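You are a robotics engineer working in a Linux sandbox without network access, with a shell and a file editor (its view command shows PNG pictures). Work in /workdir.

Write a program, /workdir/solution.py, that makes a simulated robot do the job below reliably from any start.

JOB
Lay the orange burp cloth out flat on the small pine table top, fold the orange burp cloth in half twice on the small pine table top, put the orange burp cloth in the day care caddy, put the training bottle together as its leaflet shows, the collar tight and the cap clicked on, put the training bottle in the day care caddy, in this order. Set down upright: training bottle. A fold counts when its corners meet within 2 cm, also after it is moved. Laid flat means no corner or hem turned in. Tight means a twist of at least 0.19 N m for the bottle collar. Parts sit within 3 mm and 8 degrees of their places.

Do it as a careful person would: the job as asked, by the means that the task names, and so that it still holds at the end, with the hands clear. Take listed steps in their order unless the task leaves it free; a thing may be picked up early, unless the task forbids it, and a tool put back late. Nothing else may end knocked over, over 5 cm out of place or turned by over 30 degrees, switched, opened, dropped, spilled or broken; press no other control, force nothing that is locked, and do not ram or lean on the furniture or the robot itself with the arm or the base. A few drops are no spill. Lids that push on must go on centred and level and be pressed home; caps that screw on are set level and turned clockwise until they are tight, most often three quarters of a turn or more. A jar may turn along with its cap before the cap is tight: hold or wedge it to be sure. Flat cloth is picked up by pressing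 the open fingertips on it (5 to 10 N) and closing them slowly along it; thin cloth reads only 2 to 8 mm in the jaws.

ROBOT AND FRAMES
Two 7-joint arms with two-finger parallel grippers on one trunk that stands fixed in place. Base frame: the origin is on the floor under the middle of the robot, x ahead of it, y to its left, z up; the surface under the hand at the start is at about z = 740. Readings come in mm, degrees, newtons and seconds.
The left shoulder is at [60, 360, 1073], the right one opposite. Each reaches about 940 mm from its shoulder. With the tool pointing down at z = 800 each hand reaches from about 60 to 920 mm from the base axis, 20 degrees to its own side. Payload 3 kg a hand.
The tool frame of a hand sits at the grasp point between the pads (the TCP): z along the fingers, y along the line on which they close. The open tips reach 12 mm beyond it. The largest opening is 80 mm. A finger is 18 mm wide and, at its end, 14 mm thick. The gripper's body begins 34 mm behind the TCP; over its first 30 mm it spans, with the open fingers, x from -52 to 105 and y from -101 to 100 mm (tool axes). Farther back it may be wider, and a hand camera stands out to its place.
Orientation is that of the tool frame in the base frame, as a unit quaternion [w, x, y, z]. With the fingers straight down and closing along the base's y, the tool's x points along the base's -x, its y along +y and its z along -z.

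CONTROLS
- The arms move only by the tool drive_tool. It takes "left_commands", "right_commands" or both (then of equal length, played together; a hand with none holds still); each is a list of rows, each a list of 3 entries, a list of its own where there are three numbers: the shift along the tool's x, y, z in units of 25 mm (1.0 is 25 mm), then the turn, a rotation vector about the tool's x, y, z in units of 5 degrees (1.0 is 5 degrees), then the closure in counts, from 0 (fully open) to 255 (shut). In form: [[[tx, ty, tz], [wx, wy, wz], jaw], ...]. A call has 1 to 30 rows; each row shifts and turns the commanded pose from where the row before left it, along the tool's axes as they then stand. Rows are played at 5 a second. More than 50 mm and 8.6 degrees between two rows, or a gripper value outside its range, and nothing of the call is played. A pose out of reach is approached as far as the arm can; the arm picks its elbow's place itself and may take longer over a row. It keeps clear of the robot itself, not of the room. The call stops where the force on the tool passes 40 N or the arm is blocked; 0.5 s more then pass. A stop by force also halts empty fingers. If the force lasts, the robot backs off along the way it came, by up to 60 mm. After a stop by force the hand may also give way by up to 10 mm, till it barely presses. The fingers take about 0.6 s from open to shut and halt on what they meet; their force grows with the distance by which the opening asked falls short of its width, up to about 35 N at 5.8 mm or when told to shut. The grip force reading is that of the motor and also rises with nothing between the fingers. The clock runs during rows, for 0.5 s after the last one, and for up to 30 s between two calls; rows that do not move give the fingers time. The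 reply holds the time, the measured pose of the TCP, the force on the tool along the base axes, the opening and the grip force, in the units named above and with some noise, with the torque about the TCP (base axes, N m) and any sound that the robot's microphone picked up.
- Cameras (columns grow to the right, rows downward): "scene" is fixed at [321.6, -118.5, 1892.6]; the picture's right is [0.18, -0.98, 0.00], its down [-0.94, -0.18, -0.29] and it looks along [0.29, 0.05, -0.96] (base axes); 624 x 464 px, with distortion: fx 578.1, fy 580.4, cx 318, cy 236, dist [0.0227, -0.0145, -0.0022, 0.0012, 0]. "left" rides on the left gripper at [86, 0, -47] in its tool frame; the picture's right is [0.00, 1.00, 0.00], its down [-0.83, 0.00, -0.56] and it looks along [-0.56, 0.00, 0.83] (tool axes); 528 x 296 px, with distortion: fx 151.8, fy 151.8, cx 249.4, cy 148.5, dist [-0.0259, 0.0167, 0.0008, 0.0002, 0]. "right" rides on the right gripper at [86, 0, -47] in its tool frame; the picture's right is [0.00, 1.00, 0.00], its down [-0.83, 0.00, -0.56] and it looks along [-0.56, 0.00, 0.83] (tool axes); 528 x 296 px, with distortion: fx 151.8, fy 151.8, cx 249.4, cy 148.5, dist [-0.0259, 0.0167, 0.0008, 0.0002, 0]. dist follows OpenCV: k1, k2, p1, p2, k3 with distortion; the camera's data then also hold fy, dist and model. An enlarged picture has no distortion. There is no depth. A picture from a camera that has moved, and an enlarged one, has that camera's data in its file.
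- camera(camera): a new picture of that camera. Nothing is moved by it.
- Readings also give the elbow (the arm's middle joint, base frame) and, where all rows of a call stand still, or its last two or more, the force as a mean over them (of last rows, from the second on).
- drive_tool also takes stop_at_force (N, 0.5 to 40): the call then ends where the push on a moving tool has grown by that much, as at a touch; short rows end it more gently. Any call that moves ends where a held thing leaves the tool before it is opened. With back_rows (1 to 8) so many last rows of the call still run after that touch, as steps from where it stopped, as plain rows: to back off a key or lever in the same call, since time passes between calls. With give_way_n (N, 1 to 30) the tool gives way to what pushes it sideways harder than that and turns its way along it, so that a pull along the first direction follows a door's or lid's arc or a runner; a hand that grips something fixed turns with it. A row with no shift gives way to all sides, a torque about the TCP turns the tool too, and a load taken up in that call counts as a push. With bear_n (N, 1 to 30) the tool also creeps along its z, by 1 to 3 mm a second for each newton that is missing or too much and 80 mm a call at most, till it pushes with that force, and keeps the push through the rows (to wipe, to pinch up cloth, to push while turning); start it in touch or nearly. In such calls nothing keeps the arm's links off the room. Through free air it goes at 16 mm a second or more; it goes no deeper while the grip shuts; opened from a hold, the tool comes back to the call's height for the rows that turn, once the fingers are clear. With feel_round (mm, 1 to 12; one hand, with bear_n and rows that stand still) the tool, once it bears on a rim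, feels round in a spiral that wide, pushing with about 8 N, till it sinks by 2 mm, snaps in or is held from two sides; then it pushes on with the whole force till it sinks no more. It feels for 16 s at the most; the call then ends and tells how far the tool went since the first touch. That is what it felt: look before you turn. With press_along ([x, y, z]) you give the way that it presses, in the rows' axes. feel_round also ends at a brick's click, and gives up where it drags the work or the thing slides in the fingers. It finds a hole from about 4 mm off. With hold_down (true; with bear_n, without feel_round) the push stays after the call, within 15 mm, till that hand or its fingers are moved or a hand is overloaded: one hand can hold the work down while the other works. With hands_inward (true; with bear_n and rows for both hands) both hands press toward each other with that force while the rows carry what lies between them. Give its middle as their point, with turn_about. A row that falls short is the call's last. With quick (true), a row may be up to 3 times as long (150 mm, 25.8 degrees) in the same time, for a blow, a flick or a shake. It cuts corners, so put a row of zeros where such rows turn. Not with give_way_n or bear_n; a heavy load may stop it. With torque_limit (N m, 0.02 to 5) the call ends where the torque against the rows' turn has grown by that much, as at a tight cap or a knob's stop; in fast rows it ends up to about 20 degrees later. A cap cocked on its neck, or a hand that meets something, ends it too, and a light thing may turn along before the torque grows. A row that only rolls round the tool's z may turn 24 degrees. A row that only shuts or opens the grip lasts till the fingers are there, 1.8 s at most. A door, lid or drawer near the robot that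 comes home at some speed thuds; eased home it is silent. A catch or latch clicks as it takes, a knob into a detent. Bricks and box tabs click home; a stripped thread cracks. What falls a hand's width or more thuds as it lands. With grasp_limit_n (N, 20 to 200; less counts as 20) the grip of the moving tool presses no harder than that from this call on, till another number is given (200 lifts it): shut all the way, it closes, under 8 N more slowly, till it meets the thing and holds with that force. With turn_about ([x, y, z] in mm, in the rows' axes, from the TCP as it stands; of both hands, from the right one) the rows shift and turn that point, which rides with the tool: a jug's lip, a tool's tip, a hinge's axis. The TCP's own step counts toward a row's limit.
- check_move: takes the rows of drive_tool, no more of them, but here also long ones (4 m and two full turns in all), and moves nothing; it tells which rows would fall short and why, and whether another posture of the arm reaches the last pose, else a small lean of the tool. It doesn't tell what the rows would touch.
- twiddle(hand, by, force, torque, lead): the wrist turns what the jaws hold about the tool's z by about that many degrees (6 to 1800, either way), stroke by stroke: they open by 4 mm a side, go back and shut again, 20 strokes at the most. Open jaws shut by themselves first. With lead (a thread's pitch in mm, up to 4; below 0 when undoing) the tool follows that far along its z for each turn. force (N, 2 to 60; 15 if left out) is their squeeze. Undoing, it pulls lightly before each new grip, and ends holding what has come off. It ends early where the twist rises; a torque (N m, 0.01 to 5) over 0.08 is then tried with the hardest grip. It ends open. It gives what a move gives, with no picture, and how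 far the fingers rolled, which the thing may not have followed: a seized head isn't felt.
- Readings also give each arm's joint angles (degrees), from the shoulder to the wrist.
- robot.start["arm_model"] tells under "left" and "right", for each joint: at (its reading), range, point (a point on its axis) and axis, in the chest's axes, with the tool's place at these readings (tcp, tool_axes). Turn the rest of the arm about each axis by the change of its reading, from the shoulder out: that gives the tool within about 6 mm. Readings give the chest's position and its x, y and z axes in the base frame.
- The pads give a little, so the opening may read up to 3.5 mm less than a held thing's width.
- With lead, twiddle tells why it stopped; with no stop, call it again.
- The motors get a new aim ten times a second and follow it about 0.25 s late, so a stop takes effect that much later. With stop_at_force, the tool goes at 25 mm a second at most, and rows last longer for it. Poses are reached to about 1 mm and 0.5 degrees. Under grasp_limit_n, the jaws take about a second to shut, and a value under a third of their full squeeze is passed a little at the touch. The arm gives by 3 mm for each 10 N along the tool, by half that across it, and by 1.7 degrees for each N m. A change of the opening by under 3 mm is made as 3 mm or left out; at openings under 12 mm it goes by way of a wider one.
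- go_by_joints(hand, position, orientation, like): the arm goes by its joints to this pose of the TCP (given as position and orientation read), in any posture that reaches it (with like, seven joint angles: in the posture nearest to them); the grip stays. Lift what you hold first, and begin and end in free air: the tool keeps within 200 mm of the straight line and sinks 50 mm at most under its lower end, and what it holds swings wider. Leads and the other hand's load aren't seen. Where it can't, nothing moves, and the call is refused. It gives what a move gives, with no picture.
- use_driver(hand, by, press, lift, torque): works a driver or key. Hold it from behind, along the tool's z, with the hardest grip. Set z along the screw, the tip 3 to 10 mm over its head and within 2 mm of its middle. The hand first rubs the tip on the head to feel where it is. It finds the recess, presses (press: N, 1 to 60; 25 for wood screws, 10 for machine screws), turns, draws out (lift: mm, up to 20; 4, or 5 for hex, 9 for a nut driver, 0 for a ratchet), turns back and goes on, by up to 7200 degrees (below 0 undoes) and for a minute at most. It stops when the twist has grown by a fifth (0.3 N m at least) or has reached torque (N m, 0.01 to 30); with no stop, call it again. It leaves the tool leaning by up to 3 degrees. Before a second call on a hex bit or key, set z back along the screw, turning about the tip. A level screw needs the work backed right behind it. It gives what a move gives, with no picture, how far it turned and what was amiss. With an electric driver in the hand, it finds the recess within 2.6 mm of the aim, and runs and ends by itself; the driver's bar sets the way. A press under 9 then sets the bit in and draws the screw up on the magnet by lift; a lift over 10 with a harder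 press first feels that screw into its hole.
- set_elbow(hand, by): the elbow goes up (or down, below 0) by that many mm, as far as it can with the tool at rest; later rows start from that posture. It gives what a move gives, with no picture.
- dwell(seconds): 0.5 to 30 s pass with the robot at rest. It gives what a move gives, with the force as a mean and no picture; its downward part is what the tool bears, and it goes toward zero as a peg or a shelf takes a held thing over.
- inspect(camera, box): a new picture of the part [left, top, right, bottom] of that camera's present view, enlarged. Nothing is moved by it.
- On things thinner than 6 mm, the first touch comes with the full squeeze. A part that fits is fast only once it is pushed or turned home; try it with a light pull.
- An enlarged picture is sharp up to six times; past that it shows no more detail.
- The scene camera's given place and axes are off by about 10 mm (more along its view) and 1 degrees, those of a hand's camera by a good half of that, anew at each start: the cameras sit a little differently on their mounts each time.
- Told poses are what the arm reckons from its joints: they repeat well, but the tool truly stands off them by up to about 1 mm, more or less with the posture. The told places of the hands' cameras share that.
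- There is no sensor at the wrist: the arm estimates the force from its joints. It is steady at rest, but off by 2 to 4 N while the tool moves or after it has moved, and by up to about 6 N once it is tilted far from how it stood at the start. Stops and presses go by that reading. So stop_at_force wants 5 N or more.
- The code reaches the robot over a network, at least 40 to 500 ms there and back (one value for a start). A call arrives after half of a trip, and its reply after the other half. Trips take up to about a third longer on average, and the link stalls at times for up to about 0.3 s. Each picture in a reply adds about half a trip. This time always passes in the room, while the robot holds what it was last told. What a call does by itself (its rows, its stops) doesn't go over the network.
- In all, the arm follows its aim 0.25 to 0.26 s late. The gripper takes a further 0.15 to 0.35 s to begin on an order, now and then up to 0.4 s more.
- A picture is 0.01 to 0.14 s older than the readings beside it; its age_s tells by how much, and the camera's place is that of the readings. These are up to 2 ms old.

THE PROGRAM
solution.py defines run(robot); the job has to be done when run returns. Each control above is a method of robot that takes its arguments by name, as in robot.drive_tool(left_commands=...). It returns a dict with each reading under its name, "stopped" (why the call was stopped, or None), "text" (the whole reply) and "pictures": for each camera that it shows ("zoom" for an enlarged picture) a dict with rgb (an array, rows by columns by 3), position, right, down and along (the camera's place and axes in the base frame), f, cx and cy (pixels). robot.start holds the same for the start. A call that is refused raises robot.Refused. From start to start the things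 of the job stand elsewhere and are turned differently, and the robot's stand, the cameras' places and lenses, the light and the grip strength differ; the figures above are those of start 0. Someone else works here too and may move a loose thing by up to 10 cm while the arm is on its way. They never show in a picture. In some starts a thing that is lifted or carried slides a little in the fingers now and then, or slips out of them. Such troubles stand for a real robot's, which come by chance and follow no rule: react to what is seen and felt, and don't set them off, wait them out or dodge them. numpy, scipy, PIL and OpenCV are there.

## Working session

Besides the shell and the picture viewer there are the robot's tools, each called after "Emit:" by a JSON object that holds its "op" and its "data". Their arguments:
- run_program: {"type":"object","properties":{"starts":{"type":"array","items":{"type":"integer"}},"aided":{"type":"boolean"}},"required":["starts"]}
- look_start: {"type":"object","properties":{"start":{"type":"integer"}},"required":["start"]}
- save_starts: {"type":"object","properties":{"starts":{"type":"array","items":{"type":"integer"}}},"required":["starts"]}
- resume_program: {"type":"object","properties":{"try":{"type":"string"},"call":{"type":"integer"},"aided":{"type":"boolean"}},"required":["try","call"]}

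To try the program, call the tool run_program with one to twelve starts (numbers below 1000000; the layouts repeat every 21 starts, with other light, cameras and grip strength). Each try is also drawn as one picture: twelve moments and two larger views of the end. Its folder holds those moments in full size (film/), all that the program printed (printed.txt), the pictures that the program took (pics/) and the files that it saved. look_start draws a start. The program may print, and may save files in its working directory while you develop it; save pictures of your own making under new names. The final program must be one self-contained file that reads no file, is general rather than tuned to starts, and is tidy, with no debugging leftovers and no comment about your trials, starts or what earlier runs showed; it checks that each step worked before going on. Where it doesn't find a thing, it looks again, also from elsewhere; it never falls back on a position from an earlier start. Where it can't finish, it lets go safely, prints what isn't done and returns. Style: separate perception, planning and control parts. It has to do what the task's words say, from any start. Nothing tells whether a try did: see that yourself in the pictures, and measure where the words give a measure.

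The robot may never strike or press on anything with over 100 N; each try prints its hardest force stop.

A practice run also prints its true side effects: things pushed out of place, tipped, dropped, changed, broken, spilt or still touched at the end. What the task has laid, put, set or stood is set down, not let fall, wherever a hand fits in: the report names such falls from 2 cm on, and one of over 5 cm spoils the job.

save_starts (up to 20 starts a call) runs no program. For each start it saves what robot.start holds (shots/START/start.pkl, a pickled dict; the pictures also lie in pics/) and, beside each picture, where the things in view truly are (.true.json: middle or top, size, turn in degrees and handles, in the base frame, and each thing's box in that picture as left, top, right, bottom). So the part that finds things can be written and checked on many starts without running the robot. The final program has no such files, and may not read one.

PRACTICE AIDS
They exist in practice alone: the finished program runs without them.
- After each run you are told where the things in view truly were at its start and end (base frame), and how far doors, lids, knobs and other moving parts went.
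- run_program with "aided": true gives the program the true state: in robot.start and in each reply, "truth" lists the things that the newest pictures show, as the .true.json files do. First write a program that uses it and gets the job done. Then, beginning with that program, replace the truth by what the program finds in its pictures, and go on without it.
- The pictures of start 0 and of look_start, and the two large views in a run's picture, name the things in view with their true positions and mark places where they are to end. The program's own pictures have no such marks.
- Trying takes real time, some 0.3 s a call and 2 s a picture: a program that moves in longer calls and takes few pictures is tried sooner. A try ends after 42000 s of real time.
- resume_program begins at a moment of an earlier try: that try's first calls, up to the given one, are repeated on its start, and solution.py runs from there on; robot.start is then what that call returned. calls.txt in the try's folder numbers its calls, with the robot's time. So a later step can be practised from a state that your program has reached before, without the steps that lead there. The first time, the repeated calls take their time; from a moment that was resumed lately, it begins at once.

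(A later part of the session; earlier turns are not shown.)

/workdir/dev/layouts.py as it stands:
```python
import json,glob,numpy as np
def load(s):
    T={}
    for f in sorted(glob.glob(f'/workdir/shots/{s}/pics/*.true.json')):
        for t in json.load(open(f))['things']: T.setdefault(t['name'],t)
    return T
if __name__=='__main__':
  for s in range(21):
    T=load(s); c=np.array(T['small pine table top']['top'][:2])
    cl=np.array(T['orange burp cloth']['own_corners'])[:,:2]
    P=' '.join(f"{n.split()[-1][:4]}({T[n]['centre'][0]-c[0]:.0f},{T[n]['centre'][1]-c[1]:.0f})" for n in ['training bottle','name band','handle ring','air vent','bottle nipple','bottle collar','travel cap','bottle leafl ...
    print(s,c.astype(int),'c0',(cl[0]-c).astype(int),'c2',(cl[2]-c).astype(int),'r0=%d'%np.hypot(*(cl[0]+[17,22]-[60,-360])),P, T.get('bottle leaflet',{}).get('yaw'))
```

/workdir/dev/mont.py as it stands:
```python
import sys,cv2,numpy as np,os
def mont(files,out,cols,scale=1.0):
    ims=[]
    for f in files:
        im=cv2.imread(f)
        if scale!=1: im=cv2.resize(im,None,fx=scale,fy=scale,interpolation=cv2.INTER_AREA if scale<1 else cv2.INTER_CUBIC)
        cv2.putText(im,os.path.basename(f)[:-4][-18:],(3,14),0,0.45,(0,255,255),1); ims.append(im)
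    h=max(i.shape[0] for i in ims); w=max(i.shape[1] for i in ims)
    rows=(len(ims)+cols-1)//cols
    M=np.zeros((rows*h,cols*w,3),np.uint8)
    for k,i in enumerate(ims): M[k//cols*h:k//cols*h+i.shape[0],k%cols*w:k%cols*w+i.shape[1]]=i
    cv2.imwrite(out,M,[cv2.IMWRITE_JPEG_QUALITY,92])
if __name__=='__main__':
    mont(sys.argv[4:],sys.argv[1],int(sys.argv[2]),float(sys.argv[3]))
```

```bash
cd /workdir; cat dev/f2.py; cat dev/clothx.py; cat dev/last.sh; cat solution.py
```

```text
from clothx import *
import json
def pop():
    q=json.load(open('/workdir/dev/queue.json')); json.dump(q[1:],open('/workdir/dev/queue.json','w')); return q[0]
def res(*a):
    import os
    builtins.print(os.path.basename(os.getcwd())[:3],*a,file=open('/workdir/dev/results.txt','a'))
def gather(b,h,W,F,w1,dw=9,z0=764):
    b.go(h,[*b.pose(h)[0][:2],z0],None,10)
    b.drive('touch',quiet=True,**{h+'_commands':[[[0,0,1.5/25],[0,0,0],b.jaw[h]]]*20},stop_at_force=5)
    b.multi({h:[(None,None)]*3},bear_n=F,quiet=False)
    ws=list(np.linspace(W,w1,int(round((W-w1)/dw))+1)[1:])
    for k in range(3):
        r=b.multi({h:[(None,None)]*len(ws)},ws,quiet=False,bear_n=F)
        if not r['stopped']: break
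        ws=[x for x in ws if x<b.last[h+'_width']-3]
        if not ws: break
def ease(b,h,F,up):
    z=b.pose(h)[0][2]
    for k in range(8):
        d=0.6*F+up if k==0 else z+up-b.pose(h)[0][2]
        if d<0.5: break
        b.drive('ease',quiet=True,**{h+'_commands':[[[0,0,-d/25],[0,0,0],b.jaw[h]]]})
def shut(b,h,w0,dw=12):
    ws=list(np.arange(w0-dw,5,-dw))+[0,0]
    for k in range(3):
        r=b.multi({h:[(None,None)]*len(ws)},ws,quiet=False)
        if not r['stopped']: break
        ws=[0,0]
def rel(c,c0):
    return ' '.join('%d,%d'%tuple(d) for d in c-c0)
def spread(c): return int(max(np.linalg.norm(a-b) for a in c for b in c))
def run(robot):
    o=dict(dx=70,W=78,F=12,w1=36,up=10,bias=0,path=[(-150,185),(-150,165),(-100,140),(50,35),(100,15)],regrip=0); o.update(e:=pop())
    x=X(robot); b=x.b; h='right'; c=c0=x.snap(); b.jaw={'left':255,'right':255}
    v=unit(c[2]+c[3]-c[0]-c[1]); u=np.array([v[1],-v[0]]); yaw=np.degrees(np.arctan2(u[1],u[0]))
    P=c.mean(0)+o['dx']*u-o['bias']*v; b.jaw[h]=jaw(o['W'])
    for z in (850,785): b.go(h,[*P,z],down(yaw),25)
    gather(b,h,o['W'],o['F'],o['w1']); ease(b,h,o['F'],o['up'])
    res(e); c=x.snap([*P,760],80); res('  gather',rel(c,c0))
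    w=o['w1']
    if o['regrip']:
        b.grip(h,o['regrip'],n=1,quiet=True); c=x.snap([*P,760],80); res('  opened',rel(c,c0)); w=o['regrip']
    shut(b,h,w); c=x.snap([*P,760],80); res('  shut',b.last[h+'_width'],rel(c,c0))
    p0=np.array([*P,753])
    b.go(h,p0+[0,0,195],None,12,quiet=False); c=x.snap(hf=150); C=np.array(b.truth['orange burp cloth']['own_corners']); res('  hang',b.last[h+'_width'],(C-C.mean(0)).round().astype(int).tolist(),C.mean(0).round())
    last=(0,195)
    for p in o['path']:
        n=int(max(2,np.hypot(p[0]-last[0],p[1]-last[1])/12))
        b.multi({h:[(p0+[*((q:=np.array(last)+(np.array(p)-last)*(i+1)/n)[0]*v),q[1]],down(yaw)) for i in range(n)]}); last=p
    b.grip(h,20,n=1,quiet=True); b.rel(h,[*(40*v),12],6); b.rel(h,[0,0,150],30); c=x.snap([*(P+[0,30]),750],130)
    res('  final',spread(c),rel(c,c.mean(0)))
def C3(x,tag,**k):
    x.snap(**k); t=x.b.truth['orange burp cloth']; C=np.array(t['own_corners']); res(tag,spread(C),C.round().astype(int).tolist(),'top',t['top_z']); return C[:,:2]
def sweep(b,p0,d,pts,step=12):
    for s,z in pts: b.many({h:(p0[h]+[*(s*d),z],None) for h in p0},step)
def foldH1(x,c,bias=0,W=48,side=18,F=11,sg=-1):
    b=x.b; v=unit(c[2]+c[3]-c[0]-c[1]); u=np.array([v[1],-v[0]]); yaw=np.degrees(np.arctan2(u[1],u[0])); d=sg*v
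    P={'left':(c[0]+c[3])/2+side*u-bias*d,'right':(c[1]+c[2])/2-side*u-bias*d}
    b.jaw={h:jaw(W) for h in P}
    b.go('left',[*(P['left']+[0,300]),950],down(yaw)); b.go('right',[*P['right'],900],down(yaw))
    for z in (900,775): b.many({h:([*P[h],z],down(yaw)) for h in P},25); res('elbows',b.last['left_elbow'],b.last['right_elbow'],b.last['stopped'])
    b.pinch2(['left','right'],W,F=F,dw=8)
    p0={h:b.pose(h)[0]*[1,1,0]+[0,0,753] for h in P}
    sweep(b,p0,d,[(0,215)],16); C3(x,'  hang1')
    sweep(b,p0,d,[(-130,215)],25); sweep(b,p0,d,[(-130,190),(-90,168),(75,35),(110,11)])
    b.multi({h:[(None,None)] for h in P},[14])
    b.many({h:(b.pose(h)[0]+[*(30*d),8],None) for h in P},6)
    b.many({h:(b.pose(h)[0]+[0,0,150],None) for h in P},30)
    b.go('left',[620,300,1200],down(90))
    return C3(x,'  fold1')
def foldH2(x,c,dy=93,W=78,F=12,w1=36,up=10,bias=0,sg1=-1,sg=1):
    b=x.b; h='right'; u=unit(c[1]+c[2]-c[0]-c[3]); v=np.array([-u[1],u[0]]); yaw=np.degrees(np.arctan2(u[1],u[0]))-90; d=sg*u
    P=c.mean(0)+dy*sg1*v-bias*d; b.jaw[h]=jaw(W)
    for z in (850,785): b.go(h,[*P,z],down(yaw),25)
    gather(b,h,W,F,w1); ease(b,h,F,up); res('  gather',rel(x.snap([*P,760],90),c))
    shut(b,h,w1); res('  shut',b.last[h+'_width'],rel(x.snap([*P,760],90),c))
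    p0={h:np.array([*P,753])}
    sweep(b,p0,d,[(0,170)]); C3(x,'  hang2',hf=140)
    sweep(b,p0,d,[(-100,170)],25); sweep(b,p0,d,[(-100,140),(-65,120),(45,40),(80,18)])
    b.grip(h,20,n=1,quiet=True); b.rel(h,[*(40*d),12],6); b.rel(h,[0,0,150],30)
    return C3(x,'  fold2',hf=140)
def run2(robot):
    o=dict(dx=70,bias=0,stages=[(50,26,0)],up=0,lay=1); o.update(e:=pop()); res(e)
    x=X(robot); b=x.b; h='right'; c=x.snap(); b.jaw={'left':255,'right':255}
    v=unit(c[2]+c[3]-c[0]-c[1]); u=np.array([v[1],-v[0]]); yaw=np.degrees(np.arctan2(u[1],u[0])); M=np.array([u,v]).T
    P=c.mean(0)+o['dx']*u+o['bias']*v; b.jaw[h]=jaw(o['stages'][0][0])
    def loc(c): return ((c-b.pose(h)[0][:2])@M).round().astype(int).tolist()
    for z in (850,785): b.go(h,[*P,z],down(yaw),25)
    for k,(W,F,w1) in enumerate(o['stages']):
        if k: b.grip(h,W,n=1,quiet=True)
        gather(b,h,W,F,w1,dw=o.get('dw',8),z0=764 if k==0 else b.pose(h)[0][2])
        if k+1<len(o['stages']): ease(b,h,F,6)
        res('  stage',b.last[h+'_width'],loc(x.snap([*P,760],80)),b.truth['orange burp cloth']['top_z'])
    if w1>0: ease(b,h,F,o['up']); b.grip(h,0,n=3)
    p0={h:np.array([*P,753])}
    b.rel(h,[0,0,25],8); sweep(b,p0,v,[(0,215)],14); x.snap(); C=np.array(b.truth['orange burp cloth']['own_corners'])
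    res('  hang',b.last[h+'_width'],np.c_[np.array(loc(C[:,:2]))[:,0],b.pose(h)[0][2]-C[:,2]].round().astype(int).tolist())
    if o['lay']:
        sweep(b,p0,v,[(-140,215)],25); sweep(b,p0,v,[(-140,180),(-100,160),(60,35),(90,15)])
        b.grip(h,20,n=1,quiet=True); b.rel(h,[*(40*v),12],6); b.rel(h,[0,0,150],30); c=x.snap([*(P+[0,30]),750],130)
        res('  final',spread(c),rel(c,c.mean(0)))
def run3(robot):
    o=dict(dx=68,bias=0,F=24,w1=0,up=0,push=128,pull=30,dw=8,carry=1); o.update(e:=pop()); res(e)
    x=X(robot); b=x.b; h='right'; c=x.snap(); b.jaw={'left':255,'right':255}
    def C(tag,**k):
        x.snap(**k); C=np.array(b.truth['orange burp cloth']['own_corners']); res('  ',tag,spread(C),(C-b.pose(h)[0]*[1,1,0]-[0,0,741]).round().astype(int).tolist(),b.truth['orange burp cloth']['top_z'],b.last['right_width']); return C
    v=unit(c[2]+c[3]-c[0]-c[1]); u=np.array([v[1],-v[0]]); yaw=np.degrees(np.arctan2(u[1],u[0]))
    P=c.mean(0)+o['dx']*u+o['bias']*v; b.jaw[h]=jaw(78)
    for z in (850,785): b.go(h,[*P,z],down(yaw),25)
    b.go(h,[*P,770],None,8); b.go(h,[*P,764],None,8)
    gather(b,h,78,o['F'],o['w1'],dw=o['dw']); ease(b,h,o['F'],o['up']+1); b.grip(h,0,n=2)
    R=down(0); X0=P[0]; wall=-290
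    b.rel(h,[0,0,25],8); b.go(h,[*P,965],R,14); b.go(h,[X0,wall+45,965],R,25)
    for y,z in ((45,930),(80,905),(235,790),(250,768)): b.go(h,[X0,wall+y,z],R,12)
    C('laid',P=[X0,-170,760],hf=110)
    b.go(h,[X0,wall+o['push'],767],R,6); C('wall',P=[X0,-170,760],hf=110)
    y=wall+o['push']+o['pull']; b.go(h,[X0,y,767],R,6)
    b.grip(h,24,n=1,quiet=True); b.rel(h,[0,20,15],5); b.go(h,[X0,y,900],R,30); C('table',P=[X0,-170,760],hf=110)
    if not o['carry']: return
    K=np.array(b.truth['orange burp cloth']['corners'])[:,:2]; K=K[np.argsort(K[:,1])]; rm=K[2:].mean(0); res('   ridge',rm-[X0,y])
    P=np.array([X0,rm[1]-10]); b.jaw[h]=jaw(60); b.go(h,[*P,790],R,25); b.go(h,[*P,758],None,5); b.grip(h,0,n=3)
    b.go(h,[*P,800],None,8); b.go(h,[*(P-[0,40]),940],None,12); b.go(h,[*(P-[0,40]),1020],None,15)
    R=down(-90); y=-400; wall=454
    b.go(h,[500,y,1020],R,20,turn=6)
    for X_,z in ((45,945),(80,915),(228,795),(245,776)): b.go(h,[wall+X_,y,z],R,12)
    C('laid',P=[620,y,790],hf=150)
    b.go(h,[wall+o['push'],y,775],R,6); C('wall',P=[620,y,790],hf=150)
    b.rel(h,[o['pull'],0,0],6)
    b.grip(h,24,n=1,quiet=True); b.rel(h,[20,0,15],5); b.rel(h,[0,0,150],30); b.cam('right'); C('final',P=[620,y,770],hf=150)
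def turn(b,h,P,Q,y0,deg,F=5,W=78,step=8):
    b.jaw[h]=jaw(W)
    b.go(h,[*P,max(820,b.pose(h)[0][2])],down(y0),30); b.go(h,[*P,790],None,25); b.go(h,[*P,766],None,10)
    b.drive('touch',quiet=True,**{h+'_commands':[[[0,0,1.5/25],[0,0,0],b.jaw[h]]]*20},stop_at_force=5)
    b.multi({h:[(None,None)]*2},bear_n=F,quiet=False)
    p=b.pose(h)[0]; n=int(max(np.linalg.norm(np.array(Q)-P)/step,abs(deg)/4.5,2))
    b.multi({h:[(p+(np.array([*Q,p[2]])-p)*(i+1)/n,down(y0+deg*(i+1)/n)) for i in range(n)]},bear_n=F,quiet=False)
    b.rel(h,[0,0,10],5); b.rel(h,[0,0,90],30)
def run4(robot):
    x=X(robot); b=x.b; h='right'; x.snap(); b.jaw={'left':255,'right':0}; wall=-290
    def C(tag,**k):
        x.snap(**k); C=np.array(b.truth['orange burp cloth']['own_corners']); res(tag,spread(C),C.round().astype(int).tolist(),'top',b.truth['orange burp cloth']['top_z']); return C
    def box(): return np.array(b.truth['orange burp cloth']['corners'])[:,:2]
    turn(b,h,box().mean(0),[620,wall+130],-45,86)
    b.go(h,[560,-400,1000],down(-90)); c=C('turned',P=[630,-180,750],hf=120); K=box(); res(K.tolist())
    X0=c[:,0].max()-65; Y0=K[:,1].max()+25
    b.go(h,[X0,Y0,860],down(-90)); b.go(h,[X0,Y0,775],None,20); b.go(h,[X0,Y0,754],None,5)
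    for d in (165,155,148,142,136):
        b.go(h,[X0,wall+d,754],None,5); C(d,P=[660,-230,750],hf=100)
    b.rel(h,[0,20,8],6); b.rel(h,[0,0,100]); b.go(h,[560,-400,1000],down(-90)); C('lateral',P=[630,-210,750],hf=110)
    K=box(); turn(b,h,K.mean(0)+[0,0],[620,wall+140],45,-90)
    b.go(h,[560,-400,1000],down(-90)); c=C('turned',P=[630,-180,750],hf=120); K=box(); res(K.tolist())
    X0=K[:,0].mean(); Y0=K[:,1].max()+25
    b.go(h,[X0,Y0,860],down(-90)); b.go(h,[X0,Y0,775],None,20); b.go(h,[X0,Y0,754],None,5)
    for d in (205,195,185,175):
        b.go(h,[X0,wall+d,754],None,5); C(d,P=[630,-230,750],hf=100)
    b.rel(h,[0,20,8],6); b.rel(h,[0,0,100]); b.go(h,[560,-400,1000],down(-90)); C('final',P=[630,-210,750],hf=110)
def score(x,tag,**k):
    x.snap(**k); t=x.b.truth['orange burp cloth']; C=np.array(t['own_corners']); f=lambda d:'(%d,%d,%d)'%tuple(d)
    res('  ',tag,'spread',spread(C),'R-L',f((C[0]+C[1]-C[2]-C[3])/2),'gapR',f(C[1]-C[0]),'gapL',f(C[2]-C[3]),'top',t['top_z'],'w',x.b.last['right_width'],x.b.last['left_width']); return C
def run5(robot):
    o=dict(dx=70,W=78,F=12,w1=36,up=10,bias=0,dyaw=0,side=0); o.update(e:=pop()); res(e)
    x=X(robot); b=x.b; h='right'; c=x.snap(); b.jaw={'left':255,'right':255}
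    v=unit(c[2]+c[3]-c[0]-c[1]); u=np.array([v[1],-v[0]]); yaw=np.degrees(np.arctan2(u[1],u[0]))+o['dyaw']
    P=c.mean(0)+o['dx']*u+o['bias']*v; b.jaw[h]=jaw(o['W'])
    for z in (850,785): b.go(h,[*P,z],down(yaw),25)
    gather(b,h,o['W'],o['F'],o['w1']); ease(b,h,o['F'],o['up']); b.grip(h,0,n=3)
    p0={h:np.array([*P,753])}; b.rel(h,[0,0,25],8); sweep(b,p0,v,[(0,215)],16); score(x,'hang',P=[*P,850],hf=150)
    sweep(b,p0,v,[(-130,215)],25); sweep(b,p0,v,[(-130,195),(-95,170),(60,40),(95,18)])
    b.grip(h,20,n=1,quiet=True); b.rel(h,[*(40*v),12],6); b.rel(h,[0,0,150],30); score(x,'final',P=[*(P+[0,0]),750],hf=120)
def rx(deg): return Rot.from_euler('x',deg,degrees=True).as_matrix()
def run6(robot):
    o=dict(ang=0,du=40,dv=12,W=52,F=11,t0=15,t1=45,L=280,H=115,z1=22,dw=8,w1=0,op=30); o.update(e:=pop()); res(e)
    x=X(robot); b=x.b; h='right'; c=x.snap(); b.jaw={'left':255,'right':255}
    v=unit(c[2]+c[3]-c[0]-c[1]); u=np.array([v[1],-v[0]]); yaw=np.degrees(np.arctan2(u[1],u[0]))-90+o['ang']
    k=c[2] if c[2]@u>c[3]@u else c[3]
    P=k+o['du']*u-o['dv']*v; b.jaw[h]=jaw(o['W'])
    R=lambda t: Rot.from_rotvec(np.radians(t)*np.array([*u,0])).as_matrix()@down(yaw)
    def C(tag,**k):
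        x.snap(**k); t=b.truth['orange burp cloth']; C=np.array(t['own_corners']); res('  ',tag,'w',b.last['right_width'],'c2,c3-tcp',(C[2:]-b.pose(h)[0]).round().astype(int).tolist(),'c0 moved',(C[0,:2]-c[0]).round(),'top',t['top_z']); return C
    for z in (880,790): b.go(h,[*P,z],R(-o['t0']),25)
    gather(b,h,o['W'],o['F'],o['w1'],dw=o['dw'],z0=766); ease(b,h,o['F'],1); b.grip(h,0,n=2); p0=b.pose(h)[0]
    b.rel(h,[0,0,15],6); C('pinch',P=[*P,760],hf=70)
    T=np.linspace(0,1,25)[1:]
    way=[([*(P-o['L']*t*v),753+max(o['H']*np.sin(np.pi*t)**.8,0)+15*(1-t)+o['z1']*t],R(-o['t0']+(o['t0']+o['t1'])*min(1,t*1.4))) for t in T]
    b.multi({h:way[:12]}); C('mid',P=[*(P-o['L']/2*v),800],hf=120)
    b.multi({h:way[12:]}); Q=P-o['L']*v; C('end',P=[*Q,760],hf=90)
    b.grip(h,o['op'],n=2,quiet=True); C('open',P=[*Q,760],hf=90); pe=b.pose(h)[0]
    b.rel(h,[*(-30*v),25],6); b.go(h,b.pose(h)[0]+[0,-60,170],R(20),30); K=C('final',P=[*(Q+60*v),750],hf=110); res('   landed',(K[2:]-[*Q,740]).round().astype(int).tolist())
def slide(b,h,P,y0,way,F=5,W=78,step=9):
    b.jaw[h]=jaw(W)
    b.go(h,[*P,max(820,b.pose(h)[0][2])],down(y0),30); b.go(h,[*P,790],None,25); b.go(h,[*P,766],None,10)
    b.drive('touch',quiet=True,**{h+'_commands':[[[0,0,1.5/25],[0,0,0],b.jaw[h]]]*20},stop_at_force=5)
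    b.multi({h:[(None,None)]*2},bear_n=F,quiet=False)
    for Q,y1 in way:
        p=b.pose(h)[0]; n=int(max(np.linalg.norm(np.array(Q)-p[:2])/step,abs(y1-y0)/4,2))
        b.multi({h:[(p+(np.array([*Q,p[2]])-p)*(i+1)/n,down(y0+(y1-y0)*(i+1)/n)) for i in range(n)]},bear_n=F,quiet=False); y0=y1
    b.rel(h,[0,0,10],5); b.rel(h,[0,0,90],30)
def ry(deg): return Rot.from_euler('y',deg,degrees=True).as_matrix()
def run7(robot):
    x=X(robot); b=x.b; h='right'; c=x.snap(); b.jaw={'left':255,'right':255}; xe=405
    v=unit(c[2]+c[3]-c[0]-c[1]); u=np.array([v[1],-v[0]]); yaw=np.degrees(np.arctan2(u[1],u[0]))
    P=c.mean(0)+68*u
    slide(b,h,P,yaw,[([P[0]-10,-82],30),([P[0]-20,-82],60),([xe-26+186,-70],90)])
    b.go(h,[560,-400,1000],down(90)); score(x,'turned',P=[560,-70,750],hf=170); res(b.truth['orange burp cloth']['own_corners'])
def run8(robot):
    o=dict(du=28,phi=40,phi1=0,H=150,z1=10,short=24,op=60,fw=25,g=24); o.update(e:=pop()); res(e)
    x=X(robot); b=x.b; h='right'; c=x.snap(); b.jaw={'left':255,'right':0}; xe=405
    A=(c[2]+c[3])/2; B=(c[0]+c[1])/2
    R=lambda t: ry(-t)@down(90)
    def at(T,t): return (np.array(T,float)-12*R(t)[:,2],R(t))
    def C(tag,**k):
        x.snap(**k); t=b.truth['orange burp cloth']; C=np.array(t['own_corners']); tip=b.pose(h)[0]+12*b.pose(h)[1][:,2]
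        res('  ',tag,'w',b.last['right_width'],'c2,c3-tip',(C[2:]-tip).round().astype(int).tolist(),'c0 moved',(C[0,:2]-c[0]).round(),'top',t['top_z']); return C
    T=np.array([A[0]+o['g'],A[1]+o['du'],744]); a=R(o['phi'])[:,2]
    b.go(h,*at(T-90*a+[0,0,60],o['phi'])); b.go(h,*at(T-60*a,o['phi'])); b.go(h,*at(T,o['phi']),10,quiet=False); b.cam(h)
    b.multi({h:[(None,None)]*5},[60,40,20,0,0]); C('grip',P=T,hf=70)
    E=np.array([B[0]-o['short'],B[1]+o['du'],744+o['z1']]); ts=np.linspace(0,1,29)[1:]
    way=[at(T+(E-T)*(t-0.04*np.sin(2*np.pi*t))+[0,0,o['H']*max(np.sin(np.pi*t),0)**.9],o['phi']+(o['phi1']-o['phi'])*min(1,2*t)) for t in ts]
    b.multi({h:way[:14]}); C('mid',P=(T+E)/2+[0,0,50],hf=130)
    b.multi({h:way[14:]}); C('end',P=E-[40,0,0],hf=100); b.cam(h)
    b.grip(h,o['op'],n=2,quiet=True); b.cam(h)
    b.rel(h,[o['fw'],0,3],6); b.rel(h,[0,0,100],30); b.go(h,[560,-400,1000],down(90)); score(x,'final',P=E-[80,-40,0],hf=100)
def poly(pts,step):
    out=[]
    for a,b in zip(pts,pts[1:]):
        a=np.array(a,float);b=np.array(b,float);n=int(max(1,np.ceil(np.linalg.norm((b-a)[:3])/step),np.ceil(abs(b[3]-a[3])/7) if len(a)>3 else 1))
        out+=[a+(b-a)*(i+1)/n for i in range(n)]
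    return out
def run9(robot):
    o=dict(du=62,phi=35,phi1=-15,H=55,H2=35,z1=12,short=22,op=50,fw=25,W=70); o.update(e:=pop()); res(e)
    x=X(robot); b=x.b; h='right'; c=x.snap(); b.jaw={'left':255,'right':jaw(o['W'])}; xe=405
    A=(c[2]+c[3])/2; B=(c[0]+c[1])/2; y=A[1]+o['du']; phi=o['phi']
    R=lambda t: ry(-t)@down(90)
    def at(T,t,w=0): return (np.array(T,float)-12*R(t)[:,2]+w/2*(ry(-t)@[1,0,0]),R(t))
    def C(tag,**k):
        x.snap(**k); t=b.truth['orange burp cloth']; C=np.array(t['own_corners']); tip=b.pose(h)[0]+12*b.pose(h)[1][:,2]
        res('  ',tag,'w',b.last['right_width'],'c2,c3-tip',(C[2:]-tip).round().astype(int).tolist(),'c0 moved',(C[0,:2]-c[0]).round(),'top',t['top_z']); return C
    W=o['W']
    b.go(h,*at([xe-60,y,820],phi,W)); b.go(h,*at([xe-40,y,730],phi,W),20); b.path(h,[at([xe-30,y,712],phi,W),at([xe-8,y,712],phi,W),at([xe-8,y,736],phi,W),at([xe-3,y,745],phi,W)],7,quiet=False)
    T=np.array([xe-3,y,745.]); ws=list(np.linspace(W,0,8)[1:])
    b.multi({h:[at(T,phi,w) for w in [W]*2+ws]},ws+[0,0]); C('grip',P=T,hf=70)
    E=np.array([B[0]-o['short'],B[1]+o['du'],744+o['z1']]); H=o['H']
    pts=[[*T,phi],[*(T+[15,0,H*.6]),phi*.4],[*(T+[60,0,H]),0],[*(T+[130,0,H]),o['phi1']],[*(E+[-50,0,o['H2']-o['z1']]),o['phi1']],[*E,o['phi1']]]
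    def go(p): b.multi({h:[at(q[:3],q[3]) for q in poly(p,14)]})
    go(pts[:3]); C('a',P=T+[60,0,20],hf=90); go(pts[2:4]); C('b',P=T+[130,0,20],hf=100)
    go(pts[3:]); C('end',P=E-[40,0,0],hf=100); b.cam(h)
    b.grip(h,o['op'],n=2,quiet=True); b.cam(h)
    b.rel(h,[o['fw'],0,3],6); b.rel(h,[0,0,100],30); b.go(h,[560,-400,1000],down(90)); score(x,'final',P=E-[80,0,0],hf=100)
def run10(robot):
    t0=time.time(); b=Bot(robot); T=b.truth['small pine table top']['top']; xe=T[0]-355; yc=T[1]-5; b.jaw={h:jaw(70) for h in ('left','right')}
    def at(h,T,t,w=70):
        R=ry(-t)@down(90 if h=='right' else -90); return (np.array(T,float)-12*R[:,2]+w/2*(ry(-t)@[1,0,0]),R)
    Y={'left':yc+130,'right':yc-130}
    for X_,z,t in ((xe+150,950,0),(xe+20,900,20),(xe-40,800,35),(xe-40,712,35),(xe-8,712,35),(xe-3,750,35),(xe+60,800,0),(xe+230,770,-15)):
        g={h:at(h,[X_,Y[h],z],t) for h in Y}; r=b.many(g,25)
        res(int(xe),(X_-xe,z,t),r['stopped'] and r['stopped'][:60],*[(int(np.linalg.norm(b.pose(h)[0]-g[h][0])),int(np.degrees(Rot.from_matrix(b.pose(h)[1].T@g[h][1]).magnitude())),np.round(r[h+'_elbow']).astype(int).tolist(),np.round(r[h+'_joint angles']).astype(int).tolist()) for h in Y])
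        if z==712 and X_==xe-40: b.cam('scene')
    res('wall',t0%10000,time.time()%10000)
def run11(robot):
    b=Bot(robot); T=b.truth['small pine table top']['top']; xe=T[0]-355; yc=T[1]; b.jaw={h:0 for h in ('left','right')}
    def at(h,T,t,yaw,w=80):
        R=ry(-t)@down(yaw); return (np.array(T,float)-12*R[:,2]+w/2*(ry(-t)@[1,0,0]),R)
    for h,yaw,ys in (('left',-90,(-140,-80,-20)),('right',90,(-80,-20))):
        b.go(h,[xe+150,ys[1],950],down(yaw)); b.go(h,[xe+20,ys[1],850],down(yaw)); pic=b.cam(h)
        for y in ys:
            for t in (10,15,20,25,35):
                out=[]
                for X_ in (-35,-10):
                    zs=list(range(770,700,-4))
                    rows=b.rows(h,[at(h,[xe+X_,y,800],t,yaw)]+[at(h,[xe+X_,y,z],t,yaw) for z in zs],n=1)
                    r=robot.check_move(**{h+'_commands':rows}); out.append(r['text'][:150].replace('\n',' '))
                    if t==20 and X_==-35 and y==ys[0]: res({k:str(v)[:600] for k,v in r.items()})
                print(h,y,t,out)
        b.go(h,[xe+150,ys[1],950],down(yaw)); b.go(h,[500,400 if h=='left' else -350,1050],down(yaw/2))
def run12(robot):
    o=dict(du=58,phi=22,phi1=0,H=52,H2=35,z1=12,short=25,op=50,fw=28,W=80,shift=0,carry=1,zg=756,ins=10,path=[(-36,721),(-17,718),(-12,730),(-7,740),(-2,746)]); o.update(e:=pop()); res(e)
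    x=X(robot); b=x.b; h='right'; c=x.snap(); b.jaw={'left':255,'right':0}; xe=405
    if o['shift']: P=c.mean(0)+[0,68]; slide(b,h,P,90,[(P+[o['shift'],0],90)],step=3); c=x.snap(); res('  overhang',xe-c[2:,0])
    A=(c[2]+c[3])/2; B=(c[0]+c[1])/2; y=A[1]+o['du']; phi=o['phi']; b.jaw[h]=jaw(o['W'])
    R=lambda t: ry(-t)@down(90)
    def at(T,t,w=0): return (np.array(T,float)-12*R(t)[:,2]+w/2*(ry(-t)@[1,0,0]),R(t))
    def C(tag,**k):
        x.snap(**k); t=b.truth['orange burp cloth']; C=np.array(t['own_corners']); tip=b.pose(h)[0]+12*b.pose(h)[1][:,2]
        res('  ',tag,'w',b.last['right_width'],'c2,c3-tip',(C[2:]-tip).round().astype(int).tolist(),'c0 moved',(C[0,:2]-c[0]).round(),'top',t['top_z']); return C
    W=o['W']
    b.go(h,*at([xe-40,y,820],phi,W)); b.go(h,*at([xe-40,y,740],phi,W),20); b.cam(h); b.path(h,[at([xe+dx,y,z],phi,W) for dx,z in o['path']],7,quiet=False)
    T=np.array([xe+o['path'][-1][0],y,o['path'][-1][1]]); ws=list(np.linspace(W,0,9)[1:])
    b.multi({h:[at(T,phi,w) for w in [W]*2+ws]},ws+[0,0]); C('grip',P=T,hf=70)
    E=np.array([B[0]-o['short'],B[1]+o['du']+3,744+o['z1']]); H=o['H']
    pts=[[*T,phi],[*(T+[15,0,H*.6]),phi*.4],[*(T+[60,0,H]),-8],[*(T+[130,0,H]),-15],[*(E+[-50,0,o['H2']-o['z1']]),o['phi1']],[*E,o['phi1']]]
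    def go(p): b.multi({h:[at(q[:3],q[3]) for q in poly(p,16)]})
    go(pts); C('end',P=E-[40,0,0],hf=100); b.cam(h)
    b.grip(h,o['op'],n=2,quiet=True); b.cam(h)
    b.rel(h,[o['fw']+20,0,0],7); b.rel(h,[0,0,100],30); b.go(h,[560,-400,1000],down(90)); c=score(x,'fold',P=E-[80,0,0],hf=100)
    if not o['carry']: return
    K=np.array(b.truth['orange burp cloth']['corners'])[:,:2]; K=K[np.argsort(K[:,0])]; rm=K[:2].mean(0)
    P=rm+[o['ins'],0]; b.jaw[h]=jaw(60); b.go(h,[*P,850],None); b.go(h,[*P,790],None,25); b.go(h,[*P,o['zg']],None,6); b.grip(h,0,n=3); score(x,'ridge',P=[*P,760],hf=70)
    b.go(h,[*(P+[5,0]),800],None,10); b.go(h,[*(P+[70,0]),900],None,16); b.go(h,[*(P+[130,0]),960],None,16); b.go(h,[*(P+[130,0]),1020],None,20)
    y=-395; far=786; hem=far-140
    b.go(h,[hem,y,1020],None,25); b.go(h,[hem,y,955],None,20)
    for dx,z in ((-25,915),(-165,800),(-180,776)): b.go(h,[hem+dx,y,z],None,14)
    b.grip(h,26,n=1,quiet=True); b.rel(h,[-8,0,10],5); b.rel(h,[0,0,150],30); b.cam('right'); b.go(h,[500,-100,1100]); score(x,'caddy',P=[600,y,770],hf=130)
RR=lambda t: ry(-t)@down(90)
def at(T,t,w=0): return (np.array(T,float)-12*RR(t)[:,2]+w/2*(ry(-t)@[1,0,0]),RR(t))
def scoop(b,xe,y,phi,path,W=80):
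    h='right'; b.jaw[h]=jaw(W)
    b.go(h,*at([xe+path[0][0],y,820],phi,W)); b.go(h,*at([xe+path[0][0],y,740],phi,W),20); b.cam(h); b.path(h,[at([xe+dx,y,z],phi,W) for dx,z in path],7,quiet=False)
    T=np.array([xe+path[-1][0],y,path[-1][1]]); ws=list(np.linspace(W,0,9)[1:])
    b.multi({h:[at(T,phi,w) for w in [W]*2+ws]},ws+[0,0]); return T
def run13(robot):
    o=dict(du=58,phi=25,phi1=0,H=52,H2=35,z1=12,short=22,op=50,fw=48,over=18,carry=1,over2=35,path=[(-36,723),(-26,716),(-9,711),(-6,735),(-3,744),(3,745)]); o.update(e:=pop()); res(e)
    x=X(robot); b=x.b; h='right'; c=x.snap(); b.jaw={'left':255,'right':0}; xe=405
    P=c.mean(0)+[-100,62]; slide(b,h,P,0,[(P+[25,0],0),(P+[xe-o['over']-c[2:,0].mean(),0],0)],step=4); c=x.snap(); res('  overhang',xe-c[2:,0],np.array(b.truth['orange burp cloth']['own_corners'])[2:,2])
    A=(c[2]+c[3])/2; B=(c[0]+c[1])/2; phi=o['phi']
    def C(tag,**k):
        x.snap(**k); t=b.truth['orange burp cloth']; C=np.array(t['own_corners']); tip=b.pose(h)[0]+12*b.pose(h)[1][:,2]
        res('  ',tag,'w',b.last['right_width'],'c2,c3-tip',(C[2:]-tip).round().astype(int).tolist(),'c0 moved',(C[0,:2]-c[0]).round(),'top',t['top_z']); return C
    T=scoop(b,xe,A[1]+o['du'],phi,o['path']); C('grip',P=T,hf=70)
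    E=np.array([B[0]-o['short'],B[1]+o['du']+3,744+o['z1']]); H=o['H']
    pts=[[*T,phi],[*(T+[15,0,H*.6]),phi*.4],[*(T+[60,0,H]),-8],[*(T+[130,0,H]),-15],[*(E+[-50,0,o['H2']-o['z1']]),o['phi1']],[*E,o['phi1']]]
    def go(p): b.multi({h:[at(q[:3],q[3]) for q in poly(p,16)]})
    go(pts); C('end',P=E-[40,0,0],hf=100); b.cam(h)
    b.grip(h,o['op'],n=2,quiet=True); b.cam(h)
    b.rel(h,[o['fw'],0,0],7); b.rel(h,[0,0,100],30); b.go(h,[560,-400,1000],down(90)); c=score(x,'fold',P=E-[80,0,0],hf=100)
    if not o['carry']: return
    K=np.array(b.truth['orange burp cloth']['corners'])[:,:2]; K=K[np.argsort(K[:,0])]; rm=K[:2].mean(0)
    P=rm+[110,0]; slide(b,h,P,0,[(P+[xe-o['over2']-rm[0],0],0)],step=10)
    T=scoop(b,xe,rm[1],phi,[(-55,730),(-26,716),(-9,711),(-6,735),(-3,744)]); score(x,'ridge',P=T,hf=70)
    go([[*T,phi],[*(T+[10,0,60]),10],[*(T+[70,0,140]),0],[*(T+[130,0,190]),0],[*(T+[140,0,260]),0]])
    y=-395; near=454; hem=near+25+186
    b.go(h,[hem+15,y,1015],None,25); b.go(h,[hem+15,y,925],None,20)
    for dx,z in ((-15,885),(-130,800),(-150,774)): b.go(h,[hem+dx,y,z],None,14)
    b.grip(h,36,n=1,quiet=True); b.rel(h,[-22,0,8],5); b.rel(h,[0,0,150],30); b.cam('right'); b.go(h,[500,-100,1100]); score(x,'caddy',P=[600,y,770],hf=130)
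from lib0 import *
class X:
    def __init__(s,robot,at=(610,-60,790)):
        s.b=Bot(robot); s.sc=s.b.cam('scene'); s.at=at
    def snap(s,P=None,hf=170):
        s.b.zoom_at('scene',s.sc,s.at if P is None else P,hf); t=s.b.truth['orange burp cloth']; c=np.array(t['own_corners'])
        print('   C',c.astype(int).tolist(),'top',t['top_z'],t['lies_open'],'gaps',[int(np.linalg.norm(c[i]-c[j])) for i,j in ((0,1),(3,2),(0,3),(1,2),(0,2),(1,3))]); return c[:,:2]
    def fold1(s,c,W=42,side=45,bias=4,F=7,z1=764,wipe=30):
        b=s.b
        u=unit(c[1]-c[0]+c[2]-c[3]); v=np.array([-u[1],u[0]]); yaw=np.degrees(np.arctan2(u[1],u[0]))
        P={'right':(c[1]+c[0])/2+side*v-bias*u,'left':(c[2]+c[3])/2-side*v-bias*u}; Y={'right':yaw-90,'left':yaw+90}
        b.jaw={'left':jaw(W),'right':jaw(W)}
        for z in (900,775): b.both([([*P['left'],z],down(Y['left']))],[([*P['right'],z],down(Y['right']))],step=25)
        b.pinch2(['left','right'],W,F=F,dw=6)
        p0={h:b.pose(h)[0] for h in P}; L=136-W/2
        b.many({h:(p0[h]+[0,0,L+15],None) for h in P},14)
        way={h:lay(p0[h]+[*(-100*u),L],u,L,z1) for h in P}
        b.many({h:(way[h][0]+[0,0,5],None) for h in P},20)
        b.multi({h:[(q,down(Y[h])) for q in way[h]] for h in P},quiet=False)
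        b.multi({h:[(None,None)]*1 for h in P},[14])
        b.many({h:(b.pose(h)[0]+[*(wipe*u),8],None) for h in P},6)
        b.many({h:(b.pose(h)[0]+[0,0,150],None) for h in P},30); return s.snap()
    def fold2(s,c,W=78,dx=75,F=12,bias=0,z1=768,**kw):
        b=s.b; h='right'
        v=unit(c[2]+c[3]-c[0]-c[1]); u=np.array([v[1],-v[0]]); yaw=np.degrees(np.arctan2(u[1],u[0]))
        P=c.mean(0)+dx*u-bias*v; b.jaw[h]=jaw(W)
        for z in (900,785): b.go(h,[*P,z],down(yaw),25)
        b.pinch3([h],W,F=F,**kw); s.snap([*P,760],55)
        p0=b.pose(h)[0]; L=186-24
        b.go(h,p0+[0,0,L*.4],None,12,quiet=False); s.snap()
        b.go(h,p0+[0,0,L+25],None,12,quiet=False); s.snap()
        way=lay(p0+[*(-130*v),L+10],v,L,z1,run=1.1)
        b.go(h,way[0]+[0,0,5],None,20)
        for a,z in ((0,12),(12,22)):
            b.multi({h:[(q,down(yaw)) for q in way[a:z]]}); s.snap()
        b.grip(h,20,n=1,quiet=True); b.rel(h,[*(40*v),12],6); b.rel(h,[0,0,150],30); c=s.snap()
        s.snap([*c.mean(0),745],70); return c
#!/bin/bash
# last.sh nruns npics scale
cd /workdir; date +%T; R=$(ls -d runs/* | tail -$1); for r in $(for r in $R; do basename $r | cut -c1-3; done | uniq); do grep "^$r" dev/results.txt | cut -c4-; done
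python3 dev/mont.py view/a.jpg ${C:-$2} ${3:-0.5} $(for r in $R; do ls $r/pics/*${G:-zoom}.png | tail -$2; done)
import sys; sys.path.insert(0,'/workdir/dev')
from f2 import run13 as run
```

View /workdir/start0/pics/000_scene.png

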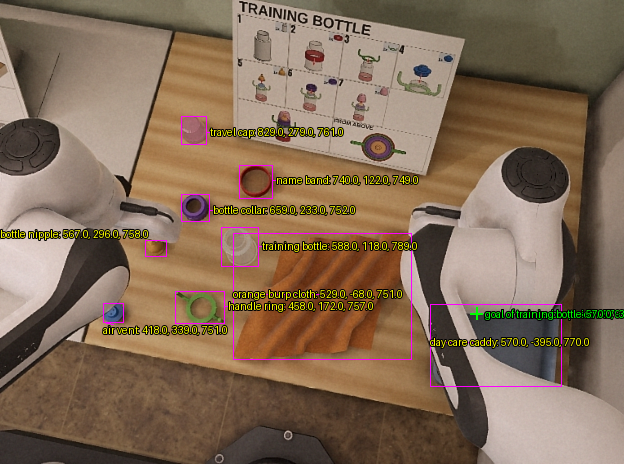

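```bash
cd /workdir; tail -22 dev/results.txt; ls runs/069_start15 runs/069_start15/film runs/069_start15/pics; cat runs/069_start15/calls.txt | tail -50 | cut -c1-110; python3 dev/layouts.py | head -40
```

```text
068    caddy spread 10 R-L (-3,-1,-3) gapR (-2,10,-1) gapL (-8,4,1) top 780.0 w 26.3 14.0
069 {}
069   overhang [18. 19.] [735. 739.]
069    grip w 2.2 c2,c3-tip [[-21, -53, 12], [-23, -59, 13]] c0 moved [-5.  0.] top 767.0
069    end w 2.2 c2,c3-tip [[8, -54, 19], [12, -63, 20]] c0 moved [-6.  0.] top 774.0
069    fold spread 12 R-L (-9,0,-3) gapR (2,3,0) gapL (-4,9,0) top 757.0 w 50.4 14.0
069    ridge spread 9 R-L (0,2,-4) gapR (2,3,0) gapL (-5,8,0) top 778.0 w 5.0 14.0
069    caddy spread 10 R-L (-5,-2,-1) gapR (-8,3,-1) gapL (-2,3,1) top 785.0 w 35.8 14.0
070 {'over': 14}
070   overhang [15. 14.] [741. 740.]
070    grip w 2.2 c2,c3-tip [[-18, -52, 11], [-21, -58, 11]] c0 moved [-2.  0.] top 766.0
070    end w 2.2 c2,c3-tip [[14, -52, 18], [19, -59, 19]] c0 moved [14.  3.] top 772.0
070    fold spread 11 R-L (6,-2,-2) gapR (-1,1,-1) gapL (-4,9,0) top 756.0 w 50.4 14.0
070    ridge spread 16 R-L (11,0,-2) gapR (-1,1,-1) gapL (-9,6,0) top 777.0 w 5.6 14.0
070    caddy spread 126 R-L (-49,26,-2) gapR (-124,23,0) gapL (-10,-1,0) top 784.0 w 36.1 14.0
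071 {'over': 24}
071   overhang [22. 24.] [733. 738.]
071    grip w 2.2 c2,c3-tip [[-22, -52, 20], [-25, -60, 17]] c0 moved [-3. -1.] top 772.0
071    end w 2.2 c2,c3-tip [[5, -53, 26], [13, -61, 28]] c0 moved [1. 0.] top 785.0
071    fold spread 16 R-L (-11,0,-3) gapR (2,3,0) gapL (-7,8,0) top 759.0 w 50.4 14.0
071    ridge spread 15 R-L (-4,3,-3) gapR (2,3,0) gapL (-15,3,2) top 779.0 w 4.5 14.0
071    caddy spread 39 R-L (-24,9,-1) gapR (-13,9,-1) gapL (-13,3,-1) top 793.0 w 36.4 14.0
runs/069_start15:
calls.txt
film
film.png
log.txt
pics
printed.txt
solution.py

runs/069_start15/film:
00_126s.png
01_127s.png
02_134s.png
03_142s.png
04_152s.png
05_161s.png
06_170s.png
07_179s.png
08_190s.png
09_204s.png
10_217s.png
11_224s.png

runs/069_start15/pics:
113_zoom.json
113_zoom.png
114_scene.json
114_scene.png
115_zoom.json
115_zoom.png
127_zoom.json
127_zoom.png
130_right.json
130_right.png
134_zoom.json
134_zoom.png
137_zoom.json
137_zoom.png
138_right.json
138_right.png
140_right.json
140_right.png
144_zoom.json
144_zoom.png
158_right.json
158_right.png
161_zoom.json
161_zoom.png
173_right.json
173_right.png
175_zoom.json
175_zoom.png
90 133.0 s drive_tool
91 134.2 s drive_tool
92 136.8 s drive_tool
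93 137.8 s drive_tool
94 139.5 s drive_tool
95 140.7 s drive_tool
96 141.7 s drive_tool
97 143.7 s drive_tool
98 143.8 s inspect
99 146.9 s drive_tool
100 148.3 s drive_tool
101 148.4 s camera
102 152.1 s drive_tool
103 155.0 s drive_tool
104 155.1 s inspect
105 161.0 s drive_tool
106 161.1 s inspect
107 161.3 s camera
108 163.0 s drive_tool
109 163.1 s camera
110 165.2 s drive_tool
111 166.6 s drive_tool
112 169.4 s drive_tool
113 169.6 s inspect
114 172.7 s drive_tool
115 175.1 s drive_tool
116 176.3 s drive_tool
117 179.0 s drive_tool
118 180.0 s drive_tool
119 184.8 s drive_tool
120 185.8 s drive_tool
121 187.1 s drive_tool
122 190.1 s drive_tool
123 191.7 s drive_tool
124 191.8 s camera
125 195.7 s drive_tool
126 198.5 s drive_tool
127 198.7 s inspect
128 203.6 s drive_tool
129 206.3 s drive_tool
130 208.1 s drive_tool
131 210.7 s drive_tool
132 213.9 s drive_tool
133 216.6 s drive_tool
134 217.8 s drive_tool
135 219.4 s drive_tool
136 221.4 s drive_tool
137 221.5 s camera
138 223.6 s drive_tool
139 223.7 s inspect
0 [710 -82] c0 [-269  -92] c2 [-90 121] r0=449 bott(-122,200) band(30,204) ring(-252,254) vent(-292,421) nipp(-143,378) coll(-51,315) cap(119,361) None
1 [760 -82] c0 [-201  -93] c2 [12 85] r0=555 bott(-116,205) band(61,293) ring(-320,378) vent(-204,269) nipp(-296,258) coll(-199,381) cap(-48,379) leaf(193,6) -96.0
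2 [810 -32] c0 [-198  -82] c2 [-42 149] r0=628 bott(-79,316) band(-31,206) ring(-312,304) vent(-124,419) nipp(12,324) coll(-175,208) cap(-265,442) None
3 [ 710 -133] c0 [-182 -126] c2 [-24 102] r0=500 bott(46,453) band(-17,195) ring(-288,238) vent(-169,392) nipp(-131,186) coll(-102,296) cap(-9,350) None
4 [760 -32] c0 [-205 -128] c2 [-67 114] r0=558 bott(82,336) band(3,198) ring(-118,360) vent(-278,339) nipp(-320,197) coll(-102,202) cap(-14,364) None
5 [610 -82] c0 [-221 -112] c2 [-27  86] r0=393 bott(-121,375) band(7,151) ring(-264,280) vent(-262,403) nipp(-134,256) coll(88,372) cap(85,287) leaf(239,99) -88.0
6 [710 -83] c0 [-257 -127] c2 [-65  74] r0=444 bott(-72,381) band(49,293) ring(-255,255) vent(-233,400) nipp(-73,260) coll(32,460) cap(31,166) None
7 [710 -82] c0 [-248 -125] c2 [-84  99] r0=454 bott(-91,315) band(61,121) ring(-246,362) vent(-123,394) nipp(-268,238) coll(70,370) cap(-28,398) leaf(231,-31) -92.0
8 [ 810 -132] c0 [-172 -135] c2 [-5 86] r0=606 bott(-18,384) band(-94,241) ring(-302,291) vent(-257,413) nipp(-197,260) coll(-164,343) cap(5,264) None
9 [760 -33] c0 [-186 -132] c2 [-11  84] r0=573 bott(-109,252) band(20,266) ring(-276,330) vent(-217,216) nipp(-191,375) coll(-93,376) cap(102,401) leaf(193,-55) -101.0
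10 [610 -83] c0 [-283  -78] c2 [-98 129] r0=359 bott(-180,229) band(-47,306) ring(-279,300) vent(-56,396) nipp(45,156) coll(-182,347) cap(190,273) None
11 [610 -82] c0 [-232 -129] c2 [-62  91] r0=376 bott(-286,457) band(5,166) ring(-290,307) vent(-196,349) nipp(-124,251) coll(-120,353) cap(20,337) leaf(203,-46) -88.0
12 [ 710 -133] c0 [-217  -90] c2 [-31 117] r0=477 bott(-151,258) band(76,197) ring(-274,268) vent(-79,415) nipp(-206,370) coll(159,345) cap(-31,218) None
13 [710 -33] c0 [-258 -101] c2 [-49  84] r0=478 bott(-141,297) band(-58,188) ring(-252,338) vent(56,300) nipp(-217,208) coll(-110,401) cap(53,377) None
14 [710 -83] c0 [-174  -75] c2 [ 14 130] r0=541 bott(136,358) band(-146,225) ring(-253,343) vent(-167,302) nipp(-299,215) coll(18,201) cap(25,368) None
15 [760 -82] c0 [-255 -114] c2 [-51  76] r0=498 bott(-139,313) band(14,193) ring(-273,367) vent(-287,228) nipp(-152,230) coll(-124,405) cap(47,313) None
16 [710 -82] c0 [-242 -130] c2 [-50  72] r0=457 bott(-68,224) band(68,183) ring(-235,322) vent(-246,428) nipp(-234,227) coll(-120,351) cap(43,392) leaf(237,-36) -87.0
17 [710 -33] c0 [-193 -136] c2 [-27  88] r0=519 bott(-88,247) band(32,266) ring(-319,410) vent(-299,285) nipp(166,282) coll(-199,234) cap(-139,408) leaf(189,-38) -85.0
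18 [610 -82] c0 [-292  -89] c2 [-101  113] r0=346 bott(-69,293) band(155,346) ring(-302,371) vent(-195,229) nipp(32,245) coll(-295,240) cap(183,248) leaf(184,-75) -96.0
19 [710 -82] c0 [-215  -65] c2 [-27 140] r0=509 bott(-182,272) band(-56,177) ring(-312,281) vent(-217,424) nipp(-87,291) coll(-102,380) cap(55,441) None
20 [ 660 -132] c0 [-266 -110] c2 [-63  80] r0=377 bott(-130,246) band(-24,434) ring(-249,305) vent(-196,460) nipp(-125,355) coll(-20,325) cap(136,384) leaf(188,-54) -99.0
```

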